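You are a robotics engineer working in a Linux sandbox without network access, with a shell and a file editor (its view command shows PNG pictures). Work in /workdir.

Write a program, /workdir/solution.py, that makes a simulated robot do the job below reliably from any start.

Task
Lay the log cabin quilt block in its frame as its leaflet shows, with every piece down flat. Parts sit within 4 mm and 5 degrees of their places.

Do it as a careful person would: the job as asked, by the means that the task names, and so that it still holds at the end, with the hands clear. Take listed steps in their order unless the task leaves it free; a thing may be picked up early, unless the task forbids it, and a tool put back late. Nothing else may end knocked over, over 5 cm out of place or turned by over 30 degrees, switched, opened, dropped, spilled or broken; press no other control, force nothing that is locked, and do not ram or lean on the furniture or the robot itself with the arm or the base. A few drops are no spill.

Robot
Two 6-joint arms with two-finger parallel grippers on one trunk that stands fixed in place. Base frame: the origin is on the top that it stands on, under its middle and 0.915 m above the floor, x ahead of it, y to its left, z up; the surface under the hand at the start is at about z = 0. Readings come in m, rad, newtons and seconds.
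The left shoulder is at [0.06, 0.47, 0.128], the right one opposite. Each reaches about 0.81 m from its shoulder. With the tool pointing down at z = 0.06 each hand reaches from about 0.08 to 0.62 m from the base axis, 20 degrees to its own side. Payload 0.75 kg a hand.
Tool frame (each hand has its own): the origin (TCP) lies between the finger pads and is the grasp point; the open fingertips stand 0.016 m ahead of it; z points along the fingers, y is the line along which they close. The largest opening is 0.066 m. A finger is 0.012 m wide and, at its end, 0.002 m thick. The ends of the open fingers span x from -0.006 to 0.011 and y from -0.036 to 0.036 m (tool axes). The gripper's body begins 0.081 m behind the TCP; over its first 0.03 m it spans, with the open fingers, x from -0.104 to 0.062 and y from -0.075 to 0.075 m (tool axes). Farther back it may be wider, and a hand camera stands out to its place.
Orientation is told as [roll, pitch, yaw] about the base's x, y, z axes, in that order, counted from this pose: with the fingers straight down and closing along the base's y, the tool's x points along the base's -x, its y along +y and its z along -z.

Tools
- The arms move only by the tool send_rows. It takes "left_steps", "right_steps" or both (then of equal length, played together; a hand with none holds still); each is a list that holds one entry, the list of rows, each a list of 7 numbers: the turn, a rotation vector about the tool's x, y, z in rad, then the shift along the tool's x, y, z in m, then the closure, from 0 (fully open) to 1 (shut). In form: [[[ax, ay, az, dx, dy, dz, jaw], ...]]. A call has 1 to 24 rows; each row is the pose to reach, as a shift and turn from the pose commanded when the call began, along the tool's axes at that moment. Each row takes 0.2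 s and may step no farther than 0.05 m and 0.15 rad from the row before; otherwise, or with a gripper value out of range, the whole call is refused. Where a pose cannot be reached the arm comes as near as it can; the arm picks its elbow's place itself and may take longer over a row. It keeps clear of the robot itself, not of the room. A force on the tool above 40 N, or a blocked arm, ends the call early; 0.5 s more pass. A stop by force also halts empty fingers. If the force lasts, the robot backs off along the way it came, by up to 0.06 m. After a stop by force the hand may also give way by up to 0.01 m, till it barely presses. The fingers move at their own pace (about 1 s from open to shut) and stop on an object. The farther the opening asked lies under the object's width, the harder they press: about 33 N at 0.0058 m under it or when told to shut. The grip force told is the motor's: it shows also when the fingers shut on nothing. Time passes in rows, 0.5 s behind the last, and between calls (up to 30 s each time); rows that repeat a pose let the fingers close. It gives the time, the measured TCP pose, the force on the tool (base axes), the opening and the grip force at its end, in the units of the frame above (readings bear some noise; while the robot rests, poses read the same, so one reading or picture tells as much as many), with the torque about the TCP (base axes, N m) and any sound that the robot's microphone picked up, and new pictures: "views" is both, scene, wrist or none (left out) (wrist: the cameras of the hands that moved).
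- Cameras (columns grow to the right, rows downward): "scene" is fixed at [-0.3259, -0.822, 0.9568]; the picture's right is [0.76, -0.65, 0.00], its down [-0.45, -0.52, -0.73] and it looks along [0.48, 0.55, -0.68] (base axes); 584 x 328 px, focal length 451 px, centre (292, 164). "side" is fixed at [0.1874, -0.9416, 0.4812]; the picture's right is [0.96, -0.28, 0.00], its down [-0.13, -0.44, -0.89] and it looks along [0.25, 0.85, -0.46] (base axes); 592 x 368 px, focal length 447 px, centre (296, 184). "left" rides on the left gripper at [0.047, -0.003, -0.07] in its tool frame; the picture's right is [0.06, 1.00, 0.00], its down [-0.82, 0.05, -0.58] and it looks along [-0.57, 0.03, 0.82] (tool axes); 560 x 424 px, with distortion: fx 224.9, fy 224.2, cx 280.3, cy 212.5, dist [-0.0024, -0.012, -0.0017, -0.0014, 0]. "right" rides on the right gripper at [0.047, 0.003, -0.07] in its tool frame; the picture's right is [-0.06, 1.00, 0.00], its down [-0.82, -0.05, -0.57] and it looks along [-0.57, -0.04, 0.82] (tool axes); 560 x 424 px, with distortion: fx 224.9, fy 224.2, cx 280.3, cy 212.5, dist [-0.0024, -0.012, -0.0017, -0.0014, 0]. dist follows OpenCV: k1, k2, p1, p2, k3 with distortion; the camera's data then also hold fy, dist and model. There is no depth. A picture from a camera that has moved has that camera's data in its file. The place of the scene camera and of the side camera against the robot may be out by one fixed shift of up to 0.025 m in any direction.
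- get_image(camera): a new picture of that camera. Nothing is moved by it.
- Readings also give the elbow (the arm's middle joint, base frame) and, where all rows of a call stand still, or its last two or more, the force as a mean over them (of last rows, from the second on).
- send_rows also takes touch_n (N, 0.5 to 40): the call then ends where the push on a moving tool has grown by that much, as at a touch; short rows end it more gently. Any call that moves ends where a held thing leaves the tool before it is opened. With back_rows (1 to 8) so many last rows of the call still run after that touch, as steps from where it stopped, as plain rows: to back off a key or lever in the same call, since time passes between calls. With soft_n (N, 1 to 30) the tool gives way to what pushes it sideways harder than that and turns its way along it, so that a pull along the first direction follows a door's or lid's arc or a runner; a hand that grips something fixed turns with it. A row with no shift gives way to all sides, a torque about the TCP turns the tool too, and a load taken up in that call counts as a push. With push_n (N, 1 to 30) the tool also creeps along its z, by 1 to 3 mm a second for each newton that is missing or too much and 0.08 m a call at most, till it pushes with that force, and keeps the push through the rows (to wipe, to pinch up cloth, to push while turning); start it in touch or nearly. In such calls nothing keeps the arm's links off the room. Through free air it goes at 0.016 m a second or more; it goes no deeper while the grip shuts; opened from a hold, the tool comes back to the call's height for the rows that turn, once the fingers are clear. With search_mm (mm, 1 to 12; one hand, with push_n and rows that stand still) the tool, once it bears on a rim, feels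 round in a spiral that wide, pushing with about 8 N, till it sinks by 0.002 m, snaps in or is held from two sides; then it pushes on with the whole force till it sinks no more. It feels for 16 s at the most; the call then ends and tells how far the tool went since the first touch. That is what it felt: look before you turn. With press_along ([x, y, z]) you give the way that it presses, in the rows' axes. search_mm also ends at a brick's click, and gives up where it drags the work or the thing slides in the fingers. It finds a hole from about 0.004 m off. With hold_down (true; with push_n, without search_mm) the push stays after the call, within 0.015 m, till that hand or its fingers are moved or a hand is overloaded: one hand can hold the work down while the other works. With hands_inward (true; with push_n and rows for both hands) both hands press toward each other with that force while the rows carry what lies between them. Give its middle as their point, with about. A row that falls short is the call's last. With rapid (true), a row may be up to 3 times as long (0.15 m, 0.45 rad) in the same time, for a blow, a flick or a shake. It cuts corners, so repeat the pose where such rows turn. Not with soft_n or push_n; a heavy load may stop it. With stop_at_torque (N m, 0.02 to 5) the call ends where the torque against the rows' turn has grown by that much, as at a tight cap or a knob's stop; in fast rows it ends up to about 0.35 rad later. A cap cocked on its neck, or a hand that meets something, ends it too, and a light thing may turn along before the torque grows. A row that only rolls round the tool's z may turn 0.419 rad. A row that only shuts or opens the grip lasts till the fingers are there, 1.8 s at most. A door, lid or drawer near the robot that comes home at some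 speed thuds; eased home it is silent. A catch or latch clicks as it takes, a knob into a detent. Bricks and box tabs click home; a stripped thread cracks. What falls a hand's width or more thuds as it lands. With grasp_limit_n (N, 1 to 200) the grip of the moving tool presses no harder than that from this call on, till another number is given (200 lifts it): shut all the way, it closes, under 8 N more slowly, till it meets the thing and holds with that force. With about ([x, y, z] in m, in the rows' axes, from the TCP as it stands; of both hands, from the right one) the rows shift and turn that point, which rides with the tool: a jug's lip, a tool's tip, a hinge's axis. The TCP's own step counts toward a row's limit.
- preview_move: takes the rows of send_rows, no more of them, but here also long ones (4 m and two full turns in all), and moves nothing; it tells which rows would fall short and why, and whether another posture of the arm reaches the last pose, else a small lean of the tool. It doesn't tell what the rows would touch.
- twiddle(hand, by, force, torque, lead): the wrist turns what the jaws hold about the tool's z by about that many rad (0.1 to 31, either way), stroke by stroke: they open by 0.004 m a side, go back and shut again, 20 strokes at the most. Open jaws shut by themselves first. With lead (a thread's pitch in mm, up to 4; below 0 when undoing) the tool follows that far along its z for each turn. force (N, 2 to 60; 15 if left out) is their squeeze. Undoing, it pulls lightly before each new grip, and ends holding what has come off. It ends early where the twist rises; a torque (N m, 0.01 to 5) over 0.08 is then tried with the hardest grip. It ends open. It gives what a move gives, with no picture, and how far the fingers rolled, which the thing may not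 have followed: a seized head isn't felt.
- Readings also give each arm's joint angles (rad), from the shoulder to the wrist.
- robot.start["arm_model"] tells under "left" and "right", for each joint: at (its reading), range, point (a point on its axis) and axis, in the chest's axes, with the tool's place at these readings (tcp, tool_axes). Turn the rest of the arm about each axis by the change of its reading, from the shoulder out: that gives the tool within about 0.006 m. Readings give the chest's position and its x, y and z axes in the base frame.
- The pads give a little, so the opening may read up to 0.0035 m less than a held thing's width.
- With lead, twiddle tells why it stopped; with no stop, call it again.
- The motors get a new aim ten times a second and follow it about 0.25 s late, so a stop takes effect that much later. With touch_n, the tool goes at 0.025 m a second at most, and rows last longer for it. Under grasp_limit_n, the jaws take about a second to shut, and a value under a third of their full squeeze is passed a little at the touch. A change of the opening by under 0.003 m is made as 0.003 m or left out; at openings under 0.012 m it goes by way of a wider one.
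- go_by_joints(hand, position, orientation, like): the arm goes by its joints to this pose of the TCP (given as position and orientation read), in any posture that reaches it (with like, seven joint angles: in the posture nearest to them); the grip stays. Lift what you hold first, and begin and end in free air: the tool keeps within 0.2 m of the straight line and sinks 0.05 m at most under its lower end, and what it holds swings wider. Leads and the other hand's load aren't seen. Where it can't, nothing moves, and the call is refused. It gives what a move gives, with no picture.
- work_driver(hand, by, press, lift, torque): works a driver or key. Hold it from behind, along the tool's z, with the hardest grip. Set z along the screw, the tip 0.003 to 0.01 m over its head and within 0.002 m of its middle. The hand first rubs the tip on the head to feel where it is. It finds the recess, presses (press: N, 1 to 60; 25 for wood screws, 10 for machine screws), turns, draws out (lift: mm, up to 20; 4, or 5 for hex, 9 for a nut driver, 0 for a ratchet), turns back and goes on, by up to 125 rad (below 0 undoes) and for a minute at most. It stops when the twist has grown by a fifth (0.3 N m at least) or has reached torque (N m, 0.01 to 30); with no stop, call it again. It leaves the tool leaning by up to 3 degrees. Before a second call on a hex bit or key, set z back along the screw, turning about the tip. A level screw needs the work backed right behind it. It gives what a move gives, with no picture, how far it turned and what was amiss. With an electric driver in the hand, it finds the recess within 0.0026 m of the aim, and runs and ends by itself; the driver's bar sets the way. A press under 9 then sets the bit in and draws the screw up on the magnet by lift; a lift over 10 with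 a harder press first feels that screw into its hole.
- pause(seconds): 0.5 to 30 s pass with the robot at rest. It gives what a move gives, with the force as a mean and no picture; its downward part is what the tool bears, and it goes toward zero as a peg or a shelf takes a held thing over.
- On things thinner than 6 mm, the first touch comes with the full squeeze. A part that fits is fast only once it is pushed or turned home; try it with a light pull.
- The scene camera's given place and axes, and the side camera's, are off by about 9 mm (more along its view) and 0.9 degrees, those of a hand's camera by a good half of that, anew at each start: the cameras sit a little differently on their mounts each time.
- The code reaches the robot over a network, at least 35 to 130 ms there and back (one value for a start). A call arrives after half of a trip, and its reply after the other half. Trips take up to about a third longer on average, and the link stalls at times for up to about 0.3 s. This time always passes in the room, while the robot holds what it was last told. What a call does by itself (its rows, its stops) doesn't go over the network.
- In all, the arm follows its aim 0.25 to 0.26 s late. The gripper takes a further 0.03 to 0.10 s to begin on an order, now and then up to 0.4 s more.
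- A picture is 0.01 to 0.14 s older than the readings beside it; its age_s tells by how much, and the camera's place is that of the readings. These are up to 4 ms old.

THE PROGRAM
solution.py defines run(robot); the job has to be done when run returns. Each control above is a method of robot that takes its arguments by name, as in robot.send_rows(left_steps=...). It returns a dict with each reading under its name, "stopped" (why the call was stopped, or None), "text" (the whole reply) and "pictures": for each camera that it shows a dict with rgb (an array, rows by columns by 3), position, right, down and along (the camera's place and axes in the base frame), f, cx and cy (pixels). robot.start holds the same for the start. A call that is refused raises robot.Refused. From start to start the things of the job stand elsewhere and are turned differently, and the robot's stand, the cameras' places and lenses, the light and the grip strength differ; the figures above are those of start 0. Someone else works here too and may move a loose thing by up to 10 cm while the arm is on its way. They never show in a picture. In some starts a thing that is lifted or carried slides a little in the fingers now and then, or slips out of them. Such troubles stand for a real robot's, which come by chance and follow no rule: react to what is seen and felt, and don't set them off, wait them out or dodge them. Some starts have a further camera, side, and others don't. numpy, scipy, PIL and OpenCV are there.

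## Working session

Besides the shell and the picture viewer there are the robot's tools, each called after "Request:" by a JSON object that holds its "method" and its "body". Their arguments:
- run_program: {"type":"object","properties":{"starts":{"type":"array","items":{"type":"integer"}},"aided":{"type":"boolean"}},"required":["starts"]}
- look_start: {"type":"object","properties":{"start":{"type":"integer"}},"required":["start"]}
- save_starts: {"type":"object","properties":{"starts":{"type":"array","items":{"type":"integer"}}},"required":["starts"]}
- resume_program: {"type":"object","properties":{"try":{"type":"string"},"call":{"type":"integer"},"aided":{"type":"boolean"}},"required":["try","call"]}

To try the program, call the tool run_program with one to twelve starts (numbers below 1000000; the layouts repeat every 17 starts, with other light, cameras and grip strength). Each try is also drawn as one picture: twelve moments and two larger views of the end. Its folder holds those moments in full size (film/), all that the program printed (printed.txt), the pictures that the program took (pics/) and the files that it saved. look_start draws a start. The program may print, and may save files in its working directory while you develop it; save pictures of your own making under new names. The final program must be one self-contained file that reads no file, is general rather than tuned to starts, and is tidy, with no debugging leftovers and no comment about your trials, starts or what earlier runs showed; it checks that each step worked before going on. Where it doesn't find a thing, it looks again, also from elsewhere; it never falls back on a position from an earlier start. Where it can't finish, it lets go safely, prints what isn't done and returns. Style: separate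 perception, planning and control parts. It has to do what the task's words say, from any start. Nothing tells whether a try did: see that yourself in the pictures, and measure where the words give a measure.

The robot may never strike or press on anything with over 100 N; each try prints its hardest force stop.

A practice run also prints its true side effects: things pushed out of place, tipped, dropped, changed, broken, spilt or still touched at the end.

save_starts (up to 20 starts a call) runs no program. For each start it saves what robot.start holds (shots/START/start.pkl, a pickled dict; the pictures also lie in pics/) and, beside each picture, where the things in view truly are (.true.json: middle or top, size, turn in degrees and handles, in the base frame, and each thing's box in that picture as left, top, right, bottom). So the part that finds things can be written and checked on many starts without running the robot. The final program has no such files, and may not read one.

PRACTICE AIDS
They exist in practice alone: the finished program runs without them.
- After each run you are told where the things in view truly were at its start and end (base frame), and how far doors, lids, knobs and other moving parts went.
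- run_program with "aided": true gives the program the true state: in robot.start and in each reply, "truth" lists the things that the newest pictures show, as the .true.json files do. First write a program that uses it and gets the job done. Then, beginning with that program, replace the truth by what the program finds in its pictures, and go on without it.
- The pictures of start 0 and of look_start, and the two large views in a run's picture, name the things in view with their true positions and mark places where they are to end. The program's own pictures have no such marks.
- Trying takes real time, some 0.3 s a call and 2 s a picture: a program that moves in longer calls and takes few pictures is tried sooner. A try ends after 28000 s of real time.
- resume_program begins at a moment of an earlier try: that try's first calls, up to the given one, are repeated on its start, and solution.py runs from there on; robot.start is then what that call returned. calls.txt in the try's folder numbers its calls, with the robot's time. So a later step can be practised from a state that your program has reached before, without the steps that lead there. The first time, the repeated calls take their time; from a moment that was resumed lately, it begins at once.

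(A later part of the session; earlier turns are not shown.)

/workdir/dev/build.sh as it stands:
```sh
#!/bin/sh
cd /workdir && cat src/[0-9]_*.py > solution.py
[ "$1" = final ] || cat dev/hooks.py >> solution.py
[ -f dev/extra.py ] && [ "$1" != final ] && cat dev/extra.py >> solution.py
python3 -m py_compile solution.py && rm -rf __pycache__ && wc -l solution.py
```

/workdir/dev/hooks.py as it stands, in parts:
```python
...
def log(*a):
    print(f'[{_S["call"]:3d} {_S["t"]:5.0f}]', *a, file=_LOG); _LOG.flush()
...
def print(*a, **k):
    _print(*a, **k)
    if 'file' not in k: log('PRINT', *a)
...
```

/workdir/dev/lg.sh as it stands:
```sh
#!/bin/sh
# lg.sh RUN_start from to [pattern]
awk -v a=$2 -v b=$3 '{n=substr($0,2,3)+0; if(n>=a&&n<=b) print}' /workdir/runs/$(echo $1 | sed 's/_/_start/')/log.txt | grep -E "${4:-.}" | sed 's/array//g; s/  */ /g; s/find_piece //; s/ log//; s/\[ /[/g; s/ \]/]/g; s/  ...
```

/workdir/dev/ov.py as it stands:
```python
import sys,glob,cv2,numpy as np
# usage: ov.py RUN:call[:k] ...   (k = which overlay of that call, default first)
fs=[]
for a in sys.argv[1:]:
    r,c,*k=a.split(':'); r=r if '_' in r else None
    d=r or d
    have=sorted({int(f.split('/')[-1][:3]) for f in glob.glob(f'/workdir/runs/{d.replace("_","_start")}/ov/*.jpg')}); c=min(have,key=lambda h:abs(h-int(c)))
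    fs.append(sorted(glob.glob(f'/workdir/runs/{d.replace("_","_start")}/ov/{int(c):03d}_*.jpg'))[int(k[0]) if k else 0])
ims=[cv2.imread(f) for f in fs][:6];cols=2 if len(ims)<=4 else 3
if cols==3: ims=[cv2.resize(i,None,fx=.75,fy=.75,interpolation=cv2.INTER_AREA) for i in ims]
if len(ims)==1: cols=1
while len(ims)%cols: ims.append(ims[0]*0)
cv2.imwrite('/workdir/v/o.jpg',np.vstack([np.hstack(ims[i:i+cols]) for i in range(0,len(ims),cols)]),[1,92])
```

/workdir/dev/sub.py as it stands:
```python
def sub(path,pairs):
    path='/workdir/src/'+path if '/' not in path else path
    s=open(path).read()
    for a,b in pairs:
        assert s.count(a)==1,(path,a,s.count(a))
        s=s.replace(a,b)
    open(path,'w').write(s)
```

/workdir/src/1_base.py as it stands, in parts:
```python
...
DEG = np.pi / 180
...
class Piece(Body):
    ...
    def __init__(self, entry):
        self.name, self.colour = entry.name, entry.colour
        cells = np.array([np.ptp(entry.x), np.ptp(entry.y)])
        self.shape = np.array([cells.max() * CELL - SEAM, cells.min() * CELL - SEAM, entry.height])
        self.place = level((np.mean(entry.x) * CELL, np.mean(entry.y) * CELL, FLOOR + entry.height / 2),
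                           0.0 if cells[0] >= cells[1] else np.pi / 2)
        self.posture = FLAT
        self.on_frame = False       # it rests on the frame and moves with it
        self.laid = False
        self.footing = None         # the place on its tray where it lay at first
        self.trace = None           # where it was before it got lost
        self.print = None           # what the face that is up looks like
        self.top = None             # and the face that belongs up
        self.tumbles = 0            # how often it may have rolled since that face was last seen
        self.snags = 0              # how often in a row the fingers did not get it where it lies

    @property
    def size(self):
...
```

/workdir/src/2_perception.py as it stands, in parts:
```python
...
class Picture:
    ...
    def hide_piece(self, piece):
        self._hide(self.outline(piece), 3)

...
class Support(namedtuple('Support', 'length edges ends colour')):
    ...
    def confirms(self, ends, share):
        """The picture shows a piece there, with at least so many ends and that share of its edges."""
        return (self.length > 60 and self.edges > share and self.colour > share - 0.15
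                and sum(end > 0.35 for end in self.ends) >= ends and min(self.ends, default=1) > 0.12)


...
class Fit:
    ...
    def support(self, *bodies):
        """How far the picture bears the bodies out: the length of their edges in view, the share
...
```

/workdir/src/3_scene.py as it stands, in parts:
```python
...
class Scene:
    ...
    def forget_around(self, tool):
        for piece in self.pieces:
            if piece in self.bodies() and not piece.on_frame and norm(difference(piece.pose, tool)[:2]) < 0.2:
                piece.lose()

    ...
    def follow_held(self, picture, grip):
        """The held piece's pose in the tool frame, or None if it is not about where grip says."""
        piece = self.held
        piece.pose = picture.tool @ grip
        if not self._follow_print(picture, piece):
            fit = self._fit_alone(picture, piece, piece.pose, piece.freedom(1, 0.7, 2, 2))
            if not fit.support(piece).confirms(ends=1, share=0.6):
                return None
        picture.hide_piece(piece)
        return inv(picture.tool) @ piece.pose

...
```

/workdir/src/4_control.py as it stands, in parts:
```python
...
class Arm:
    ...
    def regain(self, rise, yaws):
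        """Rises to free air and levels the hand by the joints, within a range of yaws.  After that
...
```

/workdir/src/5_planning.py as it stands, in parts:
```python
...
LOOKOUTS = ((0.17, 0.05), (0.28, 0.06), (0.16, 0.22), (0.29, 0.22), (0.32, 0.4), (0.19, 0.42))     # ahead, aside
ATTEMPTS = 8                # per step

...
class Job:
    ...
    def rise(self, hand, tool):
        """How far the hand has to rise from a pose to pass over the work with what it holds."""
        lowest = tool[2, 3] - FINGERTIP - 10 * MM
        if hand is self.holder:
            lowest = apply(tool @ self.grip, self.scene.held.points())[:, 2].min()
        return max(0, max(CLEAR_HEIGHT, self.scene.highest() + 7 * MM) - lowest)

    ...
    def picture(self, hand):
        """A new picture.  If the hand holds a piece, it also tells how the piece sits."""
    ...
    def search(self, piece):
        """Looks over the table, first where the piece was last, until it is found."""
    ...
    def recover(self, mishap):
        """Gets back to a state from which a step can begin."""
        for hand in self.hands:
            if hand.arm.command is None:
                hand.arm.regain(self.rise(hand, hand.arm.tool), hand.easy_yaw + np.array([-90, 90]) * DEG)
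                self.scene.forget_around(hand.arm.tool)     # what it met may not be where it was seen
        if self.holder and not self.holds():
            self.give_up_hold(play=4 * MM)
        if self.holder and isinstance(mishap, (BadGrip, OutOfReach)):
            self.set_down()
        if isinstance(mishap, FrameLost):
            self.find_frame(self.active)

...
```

View /workdir/v/o.jpg

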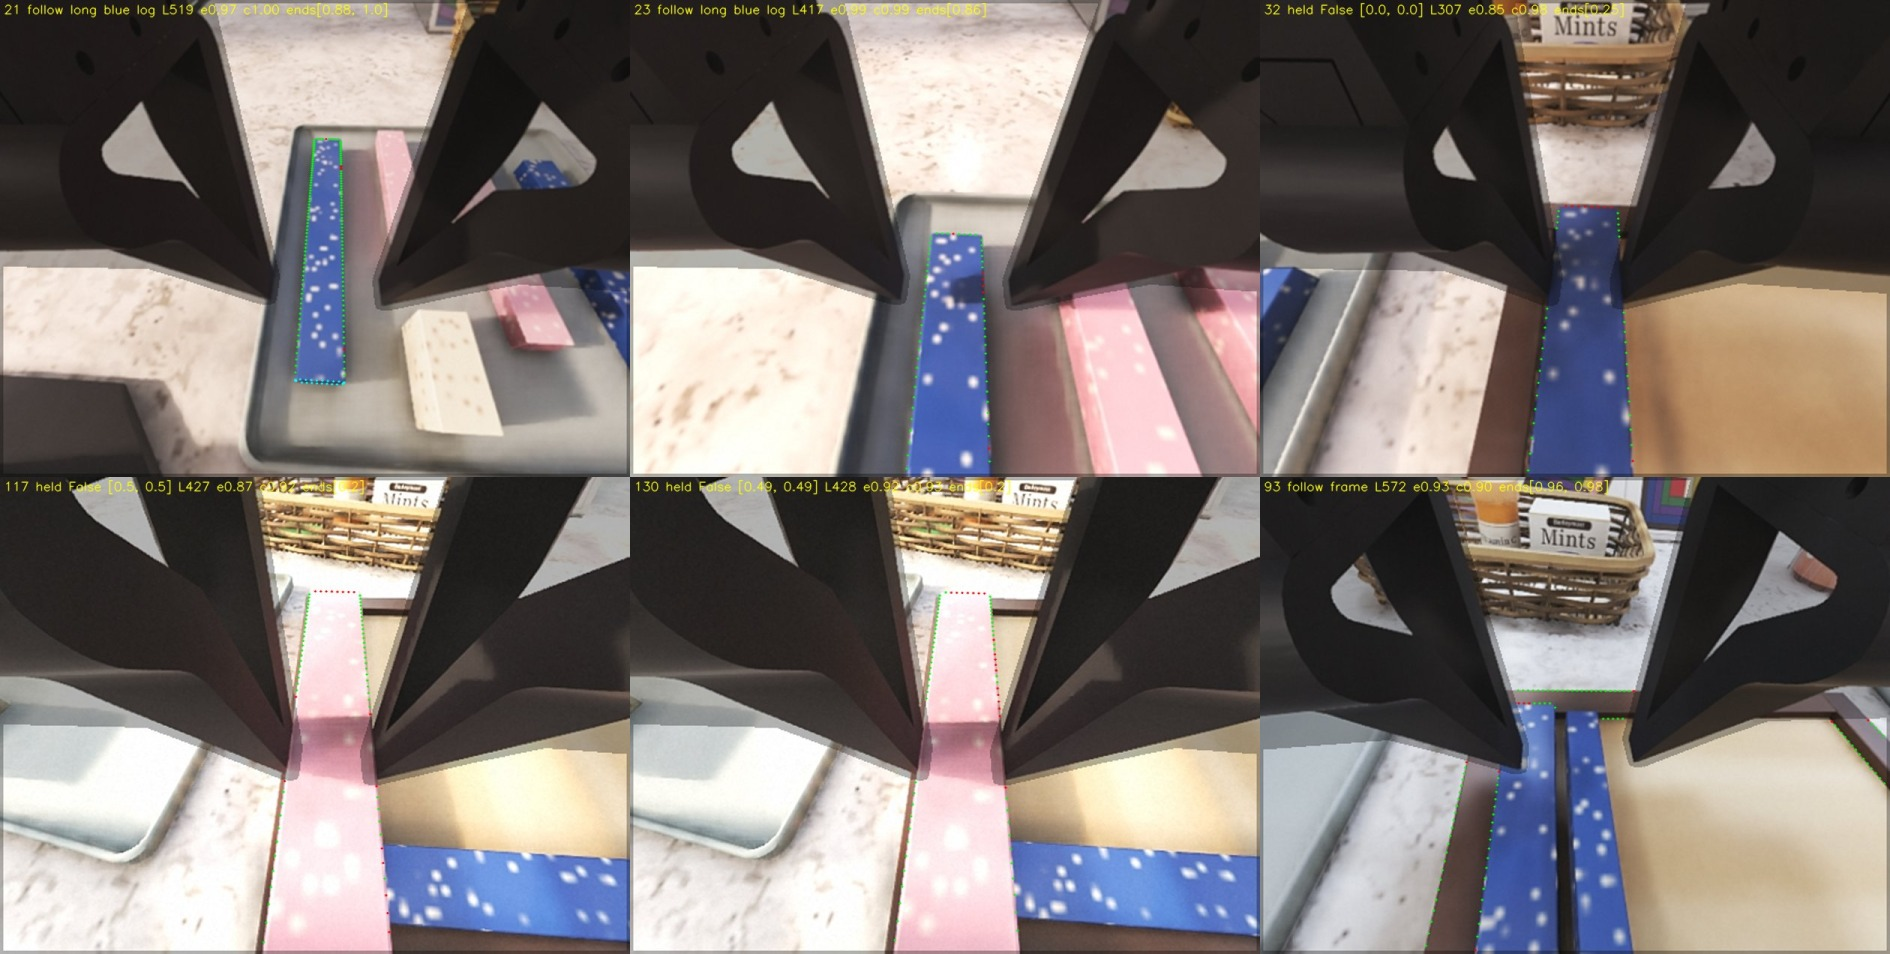

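```bash
cd /workdir; W=170 dev/lg.sh 036_81 31 72 "" | grep -v "move \|find_on_tray e2" | head -60; python3 dev/ov.py 036_81:34 :36:-1 :38:-1 :40:-1 :60:-1 :62:-1; python3 - <<'EOF'
import re,glob,numpy as np
A=[]
for f in glob.glob('/workdir/runs/03[236]_*/log.txt')+glob.glob('/workdir/runs/028_*/log.txt'):
    for l in open(f):
        m=re.search(r'print (.*?) (top|other) \[([-\d.]+), ([-\d.]+)\]',l) or re.search(r'(held)() \[([-\d.]+), ([-\d.]+)\]',l)
        if m:
            a,b=float(m[3]),float(m[4])
            if max(a,b)<.55 and a>.25: print(f[14:25],l[:120].strip())
EOF
```

```text
[31 60] GIVE_UP_HOLD
[32 61] SEARCH long blue
[34 63] find_anyhow e0 long blue True (([252.9, 85.7, 27.8]), ([-0.8, 4.6, 7.8]), 1)
[36 76] find_on_tray e1 long blue False False
[36 76] find_anyhow e1 long blue True (([248.7, 81.7, 10.2]), ([5.5, -0.3, 7.4]), '', 'SIDE', 1)
[36 76] print long blue top [0.11, 0.17] None
[36 76] print long blue top [-0.03, 0.19] None
[36 76] PICK left long blue
[38 91] print long blue other [0.97] [-0.3 0.9 0.2 3.5 -0.1 -0.1]
[38 91] print long blue top [0.07, 0.17] None
[38 91] print long blue top [-0.0, 0.19] None
[38 91] GRASP merit -17 room 2.4 op 21 depth 6
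[40 97] print long blue other [0.1, 0.55] None
[40 97] follow long blue False L450 e0.59 c0.98 ends[0.6] rel [0.7 5.2 0.4 -0. 0.1 -0.1] chi 1.8 at [250.4 79.9 10.1] 5.6
[40 97] PRINT Mishap: the long blue is not where it was.
[40 97] SEARCH long blue
[42 101] find_anyhow e0 long blue True (([248.9, 83.8, 17.]), ([5.7, -3.9, 7.6]), 2)
[44 112] find_on_tray e1 long blue False False
[44 112] find_anyhow e1 long blue True (([248.7, 81.4, 11.9]), ([5., 0.5, 7.2]), '', 'SIDE', 2)
[44 112] print long blue top [0.05, 0.17] None
[44 112] print long blue top [-0.01, 0.18] None
[44 112] PICK left long blue
[46 127] print long blue other [0.99] [0. -0.2 0.1 0.3 0.1 -0.1]
[46 127] print long blue top [0.06, 0.17] None
[46 127] print long blue top [-0.01, 0.19] None
[46 127] GRASP merit -14 room 2.2 op 21 depth 6
[48 133] print long blue other [0.22, 0.46] None
[48 133] follow long blue False L519 e0.87 c0.97 ends[0.32] rel [-0.1 2.8 -0.8 0. 0.2 -0.2] chi 1.2 at [250.4 79.5 12.] 6.0
[48 133] PRINT Mishap: the long blue is not where it was.
[48 133] SEARCH long blue
[50 137] find_anyhow e0 long blue True (([252.2, 83.7, 37.3]), ([1.3, 10.9, 7.8]), 3)
[52 147] find_on_tray e1 long blue False False
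[52 147] find_anyhow e1 long blue True (([248.6, 80.8, 11.2]), ([6.2, 0.4, 7.2]), '', 'SIDE', 3)
[52 147] print long blue top [0.09, 0.18] None
[52 147] print long blue top [-0.04, 0.19] None
[52 147] PICK left long blue
[54 162] follow frame True L522 e0.94 c1.00 ends[0.97, 1.0] rel [0.6 -0.4 0.1 0. 0. 0.1] chi 0.5 at [296.9 -81. 0.] 1.1
[54 162] print long blue other [0.96] [0. 1.2 -0.2 3.6 -0.1 -0.]
[54 162] print long blue top [0.07, 0.21] None
[54 162] print long blue top [-0.02, 0.18] None
[54 162] GRASP merit -9 room 1.7 op 31 depth 6
[56 168] print long blue other [0.49, 0.54] None
[56 168] follow long blue False L563 e0.54 c0.99 ends[0.37] rel [0.2 3.2 -0.3 -0.1 0.3 -0.1] chi 1.5 at [250.2 80. 11.1] 5.6
[56 168] PRINT Mishap: the long blue is not where it was.
[56 168] SEARCH long blue
[58 173] find_anyhow e0 long blue True (([251.2, 78.4, 22.4]), ([2.2, 3.7, 8.7]), '', 'SIDE', 4)
[60 182] follow frame True L909 e0.96 c0.99 ends[1.0, 1.0] rel [0.4 0. 0. 0.1 0.1 0.1] chi 1.0 at [296.2 -81.2 0.] 1.0
[60 182] find_on_tray e1 long blue False False
[60 182] find_anyhow e1 long blue True (([247.2, 86., 17.1]), ([-36.8, -0.7, 7.8]), '', 'SIDE', 4)
[60 182] print long blue top [0.11, 0.22] None
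[60 182] print long blue top [0.06, 0.22] None
[60 182] PICK left long blue
[62 196] print long blue other [0.99] [0.2 -0.1 0.2 -0. 0.1 0.1]
[62 196] print long blue top [0.09, 0.2] None
[62 196] print long blue top [0.06, 0.19] None
[62 196] WAY [1.6 -11.9 0.] snags 0
[62 196] DRAG left long blue
[68 213] follow frame True L590 e0.91 c0.99 ends[0.97, 1.0] rel [0.5 -0.1 0.1 0. 0. -0.1] chi 0.2 at [296. -80.9 0.] 1.1
[68 213] print long blue other [0.28, 0.73] [-0.8 -3.4 1.4 0.8 -0.6 1.7]
[68 213] print long blue top [0.09, 0.13] None
032_start61 [445   936]   print long cream log other [0.41, 0.39] None
032_start61 [447   942]   print long cream log other [0.42, 0.35] None
032_start61 [457   965]   held [0.4, 0.13] L402 e0.84 c0.78 ends[0.6, 0.62] [-0.7 -0.2  1.2 -0.   0.6  0.7]
032_start61 [469  1010]   print long cream log other [0.4, 0.41] None
032_start61 [511  1102]   held [0.47, 0.47] L350 e0.99 c0.85 ends[0.99, 1.0] [ 0.8 -0.1  3.7 -0.1 -2.1  0.5]
036_start91 [117   224]   held [0.5, 0.5] L427 e0.87 c0.92 ends[0.2] None
036_start91 [130   252]   held [0.49, 0.49] L428 e0.92 c0.93 ends[0.2] None
036_start91 [481   981]   held [0.4, 0.4] L313 e0.97 c0.98 ends[0.87, 0.98] [ 0.2  0.1 11.7 -0.4  0.2  0.3]
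036_start91 [483   985]   held [0.37, 0.32] L314 e1.00 c1.00 ends[1.0, 1.0] [ 0.2  0.  11.7 -0.6  0.4  0.3]
036_start85 [609  1280]   held [0.54, 0.54] L376 e0.87 c0.83 ends[1.0, 0.97] [ 2.6 -0.3 10.4 -0.3 -2.6  0.2] SLID 1.3
036_start85 [613  1285]   held [0.52, 0.53] L319 e0.96 c0.78 ends[1.0, 1.0] [ 2.1  0.   4.9 -0.1 -2.7  0.6]
036_start85 [615  1289]   held [0.51, 0.51] L315 e0.96 c0.80 ends[1.0, 1.0] [ 2.1  0.1  5.1 -0.1 -2.9  0.6]
036_start81 [ 56   168]   print long blue log other [0.49, 0.54] None
032_start69 [546  1140]   held [0.53, 0.53] L265 e0.95 c0.98 ends[1.0, 1.0] [ 0.4  0.1 10.4  0.2 -0.6  0.1]
032_start69 [551  1148]   held [0.53, 0.52] L186 e0.98 c0.96 ends[1.0, 1.0] [ 1.1  0.   4.   0.1 -0.6 -0.7]
032_start69 [553  1151]   held [0.53, 0.53] L190 e0.99 c0.99 ends[1.0, 1.0] [ 1.3  0.2  3.9  0.4 -1.  -0.6]
032_start65 [348   634]   print long cream log top [0.53, 0.53] None
036_start87 [628  1360]   print long cream log top [0.34, 0.34] None
036_start87 [634  1373]   held [0.35, 0.32] L386 e0.96 c1.00 ends[1.0, 1.0] [ 0.5  0.  11.6 -0.2  0.4  0.1]
036_start87 [636  1377]   held [0.29, 0.27] L382 e0.85 c1.00 ends[0.25, 1.0] [ 0.4  0.1 11.2 -0.1  0.2  0.1]
036_start87 [638  1381]   held [0.35, 0.32] L308 e0.98 c0.98 ends[1.0, 1.0] [ 0.3  0.  11.9  0.3 -1.9 -0.1]
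036_start87 [642  1387]   held [0.35, 0.35] L383 e0.97 c0.99 ends[1.0, 1.0] [ 0.9  0.   5.6  0.3 -1.5  0.4]
036_start87 [644  1390]   held [0.35, 0.32] L380 e0.98 c0.99 ends[1.0, 1.0] [ 1.   0.1  5.4  0.5 -1.7  0.3]
036_start87 [647  1396]   print long cream log top [0.44, 0.42] None
```

View /workdir/v/o.jpg

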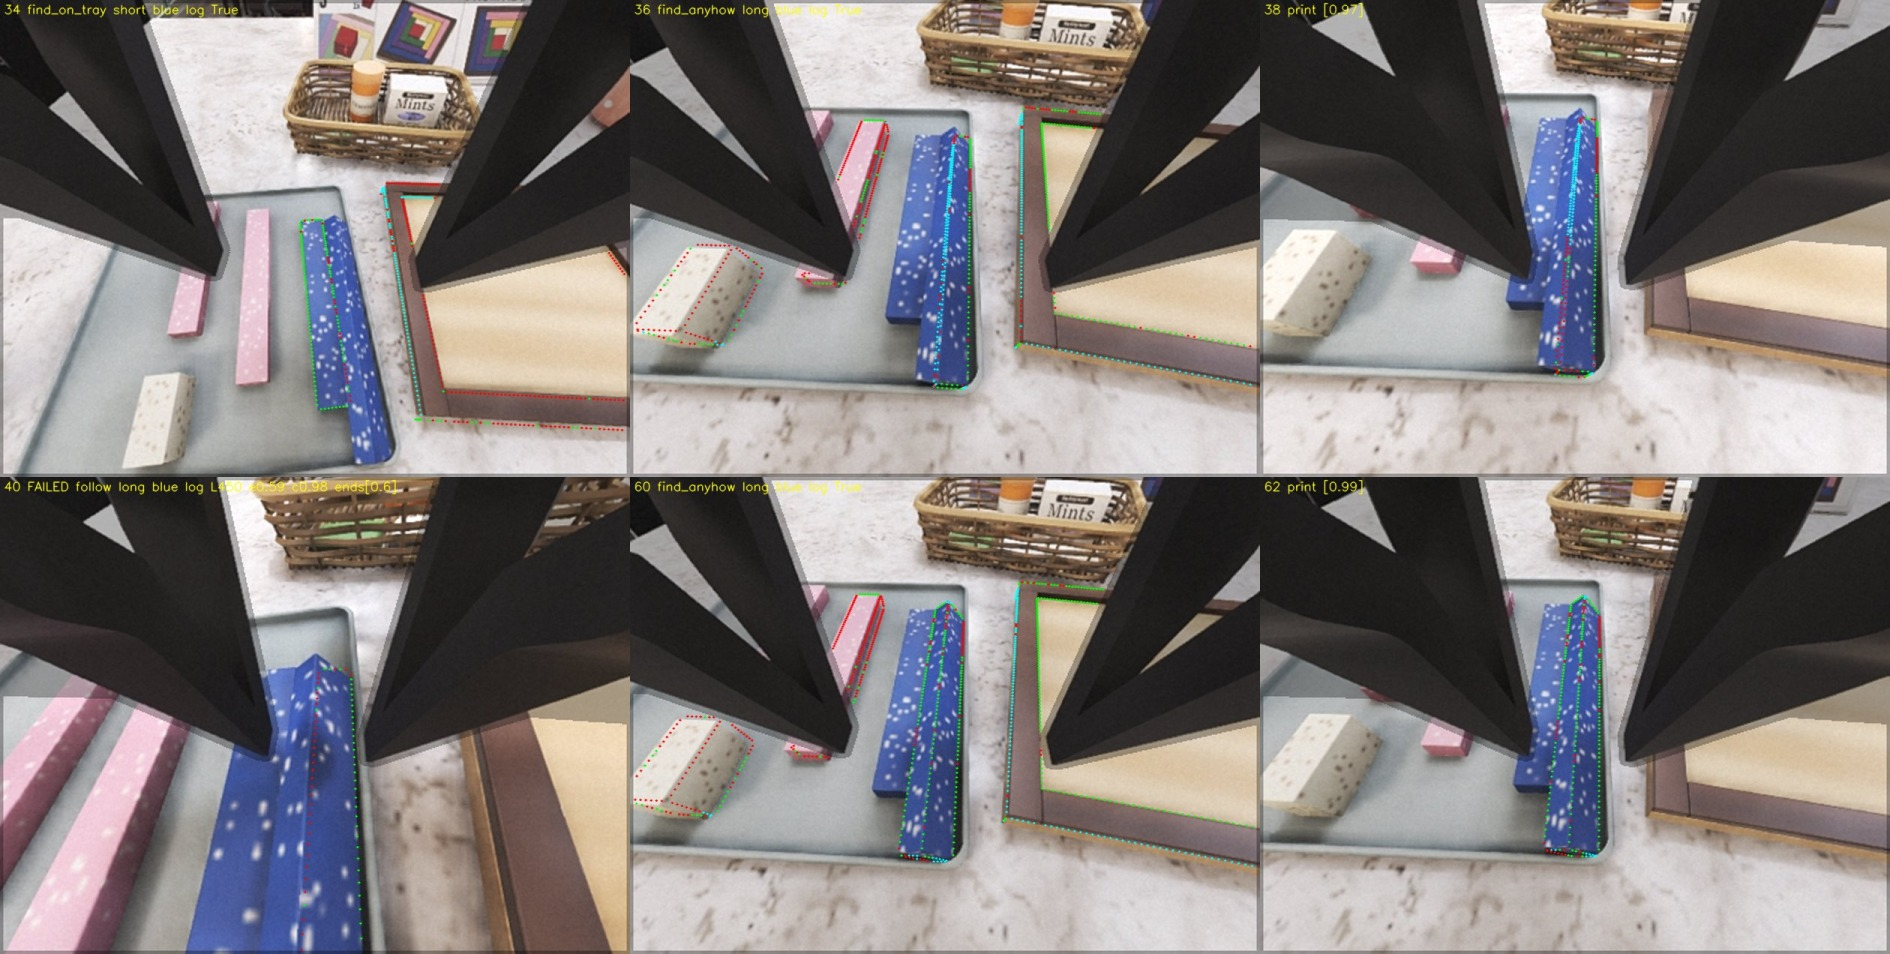

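```bash
cd /workdir; for s in 86 87 91; do grep -B3 "PRINT Mishap: the fingers do not" runs/036_start$s/log.txt | cut -c1-140; done; python3 - <<'EOF'
import re,glob,numpy as np
for f in sorted(glob.glob('/workdir/runs/03[36]_*/log.txt')):
    L=open(f).read().split('\n'); Z={'l':[],'r':[]}
    for i,l in enumerate(L):
        if 'REACH_DOWN' in l:
            m=[re.search(r'move (.) .*miss \[ *(\S+) +(\S+) +(\S+)',x) for x in L[i+1:i+3]]
            if all(m): Z[m[0][1]].append((float(m[0][4]),float(m[1][4])))
    print(f[14:25],*['%s n%2d before %4.1f after %4.1f max %4.1f |'%(k,len(v),*np.median(v,0),np.max(v,0)[1]) for k,v in Z.items() if v])
EOF
```

```text
[208   392] REACH_DOWN left short pink log
[209   394]   move l [258.6 100.5  39.5] 6 miss [-0.   0.9  0.9 -0.2 -0.2 -0.1] calls 1 op 40.6
[210   396]   move l [258.5 100.4  26.5] 6 miss [-0.5 -0.   4.2 -0.1 -0.1 -0.1] calls 1 op 39.8
[210   396] PRINT Mishap: the fingers do not get down beside the short pink log.
[150   349] REACH_DOWN right short blue log
[151   351]   move r [213.5 -76.1  50. ] 3 miss [ 2.4  2.8  3.6  0.5 -0.2 -0.2] calls 1 op 40.8
[152   354]   move r [213.5 -76.1  37. ] 3 miss [ 1.1  0.9  3.8  0.4 -0.2 -0.2] calls 1 op 40.8
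[152   354] PRINT Mishap: the fingers do not get down beside the short blue log.
--
[272   614] REACH_DOWN right long pink log
[273   616]   move r [210.9 -23.9  66.3] 3 miss [-0.8 -0.5  4.3  0.3  0.   0.1] calls 1 op 40.4
[274   619]   move r [210.9 -23.9  53.3] 3 miss [-1.  -1.1  3.9  0.1  0.1 -0.2] calls 1 op 40.4
[274   619] PRINT Mishap: the fingers do not get down beside the long pink log.
--
[278   624] REACH_DOWN right long pink log
[280   628]   move r [211.2 -23.8  66.1] 3 miss [-0.6  0.2  2.8  0.3  0.1 -0.2] calls 1 op 31.3
[281   630]   move r [211.2 -23.9  56.7] 3 miss [-1.   0.2  4.2  0.5  0.  -0. ] calls 1 op 31.3
[281   630] PRINT Mishap: the fingers do not get down beside the long pink log.
[497  1030] REACH_DOWN right short cream log
[499  1036]   move r [248.6  38.9  46.3] 0 miss [-0.3  1.4  1.9  0.  -0.1 -0. ] calls 1 op 37.4
[500  1038]   move r [248.7  43.1  37.2] 0 miss [ 0.2  1.6  4.1  0.3 -0.2 -0.1] calls 1 op 37.0
[500  1038] PRINT Mishap: the fingers do not get down beside the short cream log.
033_start62 l n 5 before  0.7 after  0.3 max  0.9 |
033_start65 l n 6 before  0.2 after  0.2 max  0.8 | r n15 before  0.3 after  0.3 max  1.1 |
033_start67 l n10 before  0.2 after  0.1 max  1.0 | r n19 before  0.3 after  0.1 max  0.7 |
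033_start72 l n 7 before -0.1 after  0.0 max  0.2 | r n17 before  0.2 after  0.1 max  1.3 |
033_start73 l n 5 before  0.6 after  0.2 max  1.6 | r n16 before  0.5 after  0.0 max  1.3 |
033_start74 l n 9 before  0.2 after  0.1 max  1.9 | r n25 before  0.0 after -0.1 max  0.7 |
033_start75 l n 5 before  0.5 after  0.0 max  0.4 | r n21 before -0.1 after -0.2 max  1.2 |
033_start76 l n 7 before  0.2 after  0.0 max  0.6 | r n24 before -0.2 after  0.0 max  1.5 |
033_start77 l n 5 before  0.4 after  0.2 max  1.3 | r n15 before  0.5 after  0.0 max  0.8 |
033_start78 l n11 before -0.1 after -0.4 max  1.0 | r n15 before -0.1 after  0.0 max  0.8 |
033_start79 l n 3 before  0.4 after  0.8 max  1.0 | r n 8 before -0.1 after  5.7 max  9.0 |
033_start80 l n 6 before  0.2 after  0.2 max  8.9 | r n 4 before  1.2 after -0.1 max  1.1 |
036_start81 l n14 before  0.0 after -0.4 max  0.7 | r n18 before -0.1 after -0.2 max  0.6 |
036_start82 l n 5 before  0.2 after  0.7 max  0.8 | r n28 before  0.3 after -0.1 max  0.8 |
036_start83 l n 9 before -0.2 after -0.4 max  0.0 | r n21 before -0.2 after -0.1 max  1.8 |
036_start84 l n 5 before  0.6 after  0.0 max  0.7 | r n19 before  0.4 after  0.2 max  1.3 |
036_start85 l n 5 before  0.4 after  0.5 max  1.1 | r n27 before -0.1 after -0.4 max  3.0 |
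036_start86 l n11 before  0.6 after  0.4 max  4.2 | r n26 before  0.1 after  0.1 max  1.1 |
036_start87 l n11 before  0.3 after -0.5 max  1.4 | r n23 before  0.3 after -0.1 max  4.2 |
036_start88 l n 7 before  0.1 after  0.4 max  0.5 | r n13 before  0.4 after  0.1 max  0.7 |
036_start89 l n 6 before -0.1 after -0.2 max  0.1 | r n25 before  0.1 after  0.0 max  1.3 |
036_start90 l n10 before  0.2 after -0.1 max  1.0 | r n21 before  0.1 after  0.1 max  2.0 |
036_start91 l n 7 before -0.1 after  0.3 max  0.9 | r n20 before  0.0 after -0.1 max  4.1 |
036_start92 l n12 before  0.5 after -0.2 max  1.3 | r n17 before -0.3 after -0.5 max  1.4 |
```

```bash
cd /workdir; grep "move r\|settle" runs/036_start87/log.txt | cut -c1-110 | awk 'NR<=12 || NR%9==0' | head -50
```

```text
[  4     9]   move r [190. -50. 250.] 0 miss [ 1.2 -0.1 -0.2 -0.2  0.1  0. ] calls 1 op 25.0
[  8    13]   move r [190. -50. 250.] 0 miss [ 0.9  0.4 -0.2 -0.  -0.   0. ] calls 1 op 66.0
[ 10    18]   move r [ 240. -370.  300.] 0 miss [ 0.1 -0.6  0.8 -0.2 -0.2  0.1] calls 1 op 66.0
[ 26    56]   settle miss [ 0.2  0.3  0.3  0.   0.  -0.2] calls 1
[ 50    96]   settle miss [ 0.5 -0.5 -0.3 -0.2  0.  -0.2] calls 1
[ 63   124]   move r [147.6 -79.5  97. ] 2 miss [-0.2 -0.1  1.  -0.   0.1 -0.2] calls 1 op 40.9
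[ 65   127]   move r [211.2 -76.8  56.2] 3 miss [ 0.2  0.3 -0.9 -0.2  0.   0.2] calls 1 op 40.9
[ 67   130]   move r [212.1 -75.8  50. ] 3 miss [ 0.3  0.7 -0.3  0.   0.  -0. ] calls 1 op 40.9
[ 68   132]   move r [212.2 -75.8  37. ] 3 miss [ 0.9  0.3  0.  -0.1 -0.1  0.2] calls 1 op 40.9
[ 70   136]   move r [213.1 -75.3  84.3] 3 miss [-0.1 -0.5 -1.9 -0.2  0.1  0.2] calls 1 op 23.2
[ 71   139]   move r [ 187.6 -112.2  101.6] 32 miss [ 0.5 -0.1 -0.4  0.1 -0.1 -0. ] calls 1 op 23.2
[ 76   146]   move r [ 160.  -114.7  180. ] 0 miss [ 0.2 -0.8 -0.  -0.1 -0.1 -0.1] calls 1 op 65.3
[ 87   185]   move r [ 182.1 -108.7   95. ] 35 miss [ 0.2  0.1 -0.7 -0.2  0.2  0.1] calls 1 op 13.8
[153   356]   move r [151.4 -79.   96. ] 3 miss [ 1.8 -0.8  3.1  0.4 -0.  -0.2] calls 1 op 40.8
[171   389]   move r [ 133.4 -197.2   88.5] 92 miss [ 1.3  0.6  1.5  0.1 -0.2 -0.5] calls 1 op 23.2
[194   425]   move r [ 130.  -195.2   97. ] 92 miss [-1.6 -0.3  1.5  0.3 -0.1  0. ] calls 1 op 36.3
[275   622]   move r [148.7 -26.8 112.3] 3 miss [-1.2 -0.3  3.1  0.4 -0.2 -0.1] calls 1 op 40.4
[292   652]   move r [180.6 -13.8 180. ] 0 miss [ 2.2 -1.3  5.7  0.3  0.  -0.2] calls 1 op 66.0
[309   707]   move r [210.4  -5.6  51.7] 2 miss [ 0.9  0.6  2.2  0.3  0.1 -0.1] calls 1 op 31.0
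[325   738]   move r [ 171.4 -204.9   88.4] 3 miss [-0.3  2.3  3.5  0.8 -0.2 -0.2] calls 1 op 23.4
[363   808]   move r [210.2 -25.3  72.3] 2 miss [1.8 0.2 2.1 0.1 0.1 0. ] calls 1 op 40.4
[382   871]   move r [ 280.1 -148.7   66.5] 107 miss [-0.4 -0.2 -1.9 -0.5  0.1  0.1] calls 1 op 40.4
[399   900]   move r [ 296.3 -115.4   41.6] 92 miss [-0.6 -0.9 -1.2 -0.2 -0.   0.1] calls 1 op 28.3
[416   932]   move r [155.  -62.4  94.1] 2 miss [-0.5 -0.6 -3.  -0.4  0.   0.1] calls 1 op 23.4
[437   964]   move r [ 237.2 -333.5   47. ] 12 miss [-0.9 -0.3 -0.8 -0.3  0.1  0. ] calls 1 op 40.4
[455   996]   move r [ 149.1 -134.1   50.9] 92 miss [ 1.4  0.7 -0.1 -0.  -0.1  0.2] calls 1 op 23.4
[474  1029]   move r [ 253.5 -168.2   91.3] 8 miss [-0.2  1.1 -0.3 -0.   0.1  0.1] calls 1 op 23.2
[493  1073]   move r [ 229.9 -177.7   72.4] 2 miss [-0.1 -0.4 -0.4 -0.  -0.1  0. ] calls 1 op 23.2
[514  1110]   move r [ 248.6 -453.6   46.8] 12 miss [-0.1  0.4 -0.9 -0.  -0.  -0. ] calls 1 op 40.9
[532  1143]   move r [ 278.4 -141.2  105. ] 92 miss [-0.1 -0.9 -0.3  0.1 -0.1  0.3] calls 1 op 36.3
[549  1177]   move r [212.9 -83.3  57.2] 2 miss [-1.9  0.5 -0.4  0.1 -0.1  0.2] calls 1 op 23.2
[572  1221]   move r [ 228.6 -477.4   93.4] 0 miss [-1.1 -0.7 -0.1 -0.1  0.1  0. ] calls 1 op 65.3
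[586  1271]   settle miss [-0.8  0.2 -0.9 -0.1  0.3  0. ] calls 1
[602  1314]   move r [ 367.7 -491.3   60.1] 11 miss [-2.2 -0.1 -1.  -0.1  0.2  0.2] calls 1 op 40.9
[621  1349]   move r [ 175.6 -146.3  113. ] 92 miss [-1.  -0.2  0.1 -0.   0.   0. ] calls 1 op 36.4
[637  1381]   move r [ 225.9 -153.8   69.8] 2 miss [-1.  -0.5 -0.9 -0.1 -0.1  0.3] calls 1 op 23.2
[679  1477]   move r [204.6  41.6  29.3] -39 miss [-1.  -0.4  0.2 -0.2 -0.   0.1] calls 1 op 47.3
[694  1523]   move r [ 366.4 -492.2   60.1] 11 miss [ 1.1  1.2 -0.8 -0.1  0.  -0.1] calls 1 op 40.9
[712  1557]   move r [ 254.9 -118.1   58.4] 93 miss [-1.7 -0.2 -0.2  0.   0.2  0.1] calls 1 op 23.2
[728  1586]   move r [ 177.  -197.5  106.3] 4 miss [-0.7 -1.9 -0.2 -0.2  0.1  0.3] calls 1 op 48.4
[748  1626]   move r [ 212.4 -119.1   93.6] 2 miss [-0.4 -0.1 -0.6 -0.1 -0.1 -0. ] calls 2 op 48.4
```

```bash
cd /workdir; W=130 dev/lg.sh 036_87 86 122 "" | grep "move r\|PRINT\|REPLY\|TURN\|settle\|GIVE" | cut -c1-130; for s in 036_start83 036_start86 036_start92; do echo $s; grep "move r\|left arm stopped\|right arm stopped\|forced drop" runs/$s/log.txt | grep -A4 "left arm stopped" | cut -c1-110; done
```

```text
[87 185] move r [182.1 -108.7 95.] 35 miss [0.2 0.1 -0.7 -0.2 0.2 0.1] calls 1 op 13.8
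[88 188] move r [155. -79.2 91.5] 3 miss [0.7 -0.7 -0.7 -0.2 0. 0.] calls 1 op 13.8
[90 191] move r [213.7 -76.4 65.8] 3 miss [-0.2 -0.6 -0.8 -0.1 0.1 0.] calls 1 op 13.8
[92 194] move r [213.6 -76.1 46.2] 3 miss [-0.5 -1.1 -1. -0.2 0. 0.1] calls 1 op 13.8
[94 199] move r [240. -370. 300.] 0 miss [0.4 -0.3 1.9 0.1 0.1 -0.1] calls 1 op 26.8
[102 222] TURN_OVER left short blue
[106 231] GIVE_UP_HOLD
[121 289] REPLY stopped in row 7 (left hand): the held thing left the tool; the commanded pose is now the measured one ['t: 288.8'
[121 289] PRINT Mishap: the left arm stopped: stopped in row 7 (left hand): the held thing left the tool; the commanded pose is no
[122 290] GIVE_UP_HOLD
036_start83
[ 27    55] PRINT Mishap: the left arm stopped: stopped in row 9 (left hand): the held thing left the tool; th
[ 74   148]   move r [188.5 -36.5  97. ] 4 miss [ 1.9  0.8  0.7 -0.1  0.2 -0.4] calls 1 op 41.0
[ 76   151]   move r [245.1 -31.5  55.5] 4 miss [ 1.9  0.1  1.1  0.1  0.  -0.2] calls 1 op 41.0
[ 78   154]   move r [242.  -32.4  49.8] 4 miss [ 1.  -0.3  0.4  0.   0.1 -0.3] calls 1 op 41.0
[ 79   156]   move r [242.1 -32.4  36.8] 4 miss [ 1.   1.1  0.  -0.1  0.  -0.1] calls 1 op 41.0
036_start86
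[ 28    56] PRINT Mishap: the left arm stopped: stopped in row 8 (left hand): the held thing left the tool; th
[ 45    92] PRINT Mishap: forced drop.
[102   207]   move r [229.8 -43.6  97. ] -9 miss [-0.2 -1.  -2.5 -0.3 -0.  -0.1] calls 1 op 40.9
[104   210]   move r [291.3 -53.5  55.6] -9 miss [ 0.3 -1.9 -1.6 -0.4 -0.2  0.1] calls 1 op 40.9
[106   213]   move r [292.  -53.1  49.9] -9 miss [ 0.5 -0.1 -2.6 -0.2 -0.   0.1] calls 1 op 40.9
--
[198   373] PRINT Mishap: the left arm stopped: stopped in row 9 (left hand): the held thing left the tool; th
[231   434]   move r [250.1   4.  112. ] -9 miss [ 0.6 -0.6  1.1  0.  -0.  -0.1] calls 1 op 40.3
[233   437]   move r [299.2  -4.3  71.6] -9 miss [ 0.  -0.8 -0.3 -0.3  0.1 -0. ] calls 1 op 40.3
[235   440]   move r [299.   -4.2  65.5] -9 miss [ 0.4  0.4 -0.3  0.   0.2 -0.1] calls 1 op 40.3
[236   442]   move r [299.   -4.2  52.5] -9 miss [-0.2 -1.4 -0.  -0.2  0.1  0. ] calls 1 op 40.3
036_start92
[ 27    52] PRINT Mishap: the left arm stopped: stopped in row 7 (left hand): the held thing left the tool; th
[ 74   144]   move r [192.9 -27.9  97. ] -2 miss [-0.5  2.4 -0.4  0.2 -0.   0.1] calls 1 op 41.0
[ 76   147]   move r [250.8 -31.6  56.1] -2 miss [-1.3  1.8 -0.8  0.1 -0.   0.3] calls 1 op 41.0
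[ 78   149]   move r [248.7 -32.3  50.1] -2 miss [ 0.1  1.5 -1.   0.3  0.  -0.1] calls 1 op 41.0
[ 79   151]   move r [248.7 -32.2  37.1] -2 miss [ 0.4  0.9 -1.8  0.1 -0.   0.1] calls 1 op 41.0
--
[235   507] PRINT Mishap: the left arm stopped: stopped in row 7 (left hand): the held thing left the tool; th
[259   557]   move r [199.3  22.3 112. ] -3 miss [-1.1 -1.5  0.2 -0.1 -0.  -0.2] calls 1 op 40.5
[261   560]   move r [248.7  20.3  70.9] -3 miss [0.2 0.3 0.9 0.3 0.  0.3] calls 1 op 40.5
[263   562]   move r [249.1  20.1  65.3] -3 miss [ 0.8 -1.8  0.1  0.1  0.1  0. ] calls 1 op 40.5
[264   565]   move r [249.1  20.1  52.3] -3 miss [ 0.5 -0.5  1.4  0.1 -0.   0. ] calls 1 op 40.5
```

```bash
cd /workdir; export OMP_NUM_THREADS=1; cat > /tmp/e4.py <<'EOF'
exec(open('/workdir/dev/sub.py').read())
sub('5_planning.py',[('''        for hand in self.hands:
            if hand.arm.command is None:
                hand.arm.regain(self.rise(hand, hand.arm.tool), hand.easy_yaw + np.array([-90, 90]) * DEG)
                self.scene.forget_around(hand.arm.tool)     # what it met may not be where it was seen
''','''        stopped = [hand for hand in self.hands if hand.arm.command is None]
        if stopped:
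            for hand in sorted(self.hands, key=lambda hand: hand not in stopped):   # a stop shifts both commands
                hand.arm.regain(self.rise(hand, hand.arm.tool), hand.easy_yaw + np.array([-90, 90]) * DEG)
        for hand in stopped:
            self.scene.forget_around(hand.arm.tool)     # what it met may not be where it was seen
'''),
('ATTEMPTS = 8                # per step','ATTEMPTS = 12               # per step')])
sub('3_scene.py',[('''        """The held piece's pose in the tool frame, or None if it is not about where grip says."""
''','''        """The held piece's pose in the tool frame, or None if it is not about where grip says.  If no end
        shows in a second grip either, that is put down to the light, not to a slide."""
'''),
('''            if not fit.support(piece).confirms(ends=1, share=0.6):
                return None
        picture.hide_piece(piece)
''','''            if not fit.support(piece).confirms(ends=0 if piece.retaken else 1, share=0.6):
                piece.retaken = True
                return None
        picture.hide_piece(piece)
''')])
sub('1_base.py',[('''        self.snags = 0              # how often in a row the fingers did not get it where it lies
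''','''        self.snags = 0              # how often in a row the fingers did not get it where it lies
        self.retaken = False        # it once did not show in the fingers as expected
''')])
EOF
python3 /tmp/e4.py; awk 'length>120{print FILENAME": "FNR}' src/*.py
for s in 85 86; do grep "MISFIT" runs/036_start$s/log.txt | tail -3; done; cat dev/smoke.py
```

```text
[698  1443]   MISFIT along 2.2 outward [-0.2 -0.1] up [0. 0.]
[698  1443]   MISFIT along -0.4 outward [-0.4 -0.5] up [0. 0.]
[698  1443]   MISFIT along -1.3 outward [0.  0.1] up [0. 0.]
[761  1604]   MISFIT along 1.7 outward [-0.4 -0.4] up [0. 0.]
[761  1604]   MISFIT along -0.0 outward [-0.3 -0.2] up [0. 0.]
[761  1604]   MISFIT along 0.3 outward [1.4 1.9] up [0. 0.]
# runs solution.py against a kinematic stand-in that hands out the pictures of a recorded run in order
exec(open('/workdir/dev/lib.py').read())
import tempfile
rb=Replay(sys.argv[1]); d=tempfile.mkdtemp(); os.chdir(d); G={}
exec(compile(open('/workdir/solution.py').read(),'solution.py','exec'),G)
try: G['run'](rb)
except KeyboardInterrupt as e: print(e)
print(d,rb.n,len(rb.replies))
```

```bash
cd /workdir; python3 - <<'EOF'
import cv2,numpy as np
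i=cv2.imread('/workdir/runs/036_start83/film.png')
cv2.imwrite('/workdir/v/o.jpg',cv2.resize(i[590:],None,fx=1.4,fy=1.4,interpolation=cv2.INTER_CUBIC),[1,92])
EOF
: > dev/extra_off.py; cp dev/extra.py dev/extra_drops.py; dev/build.sh
```

```text
2156 solution.py
```

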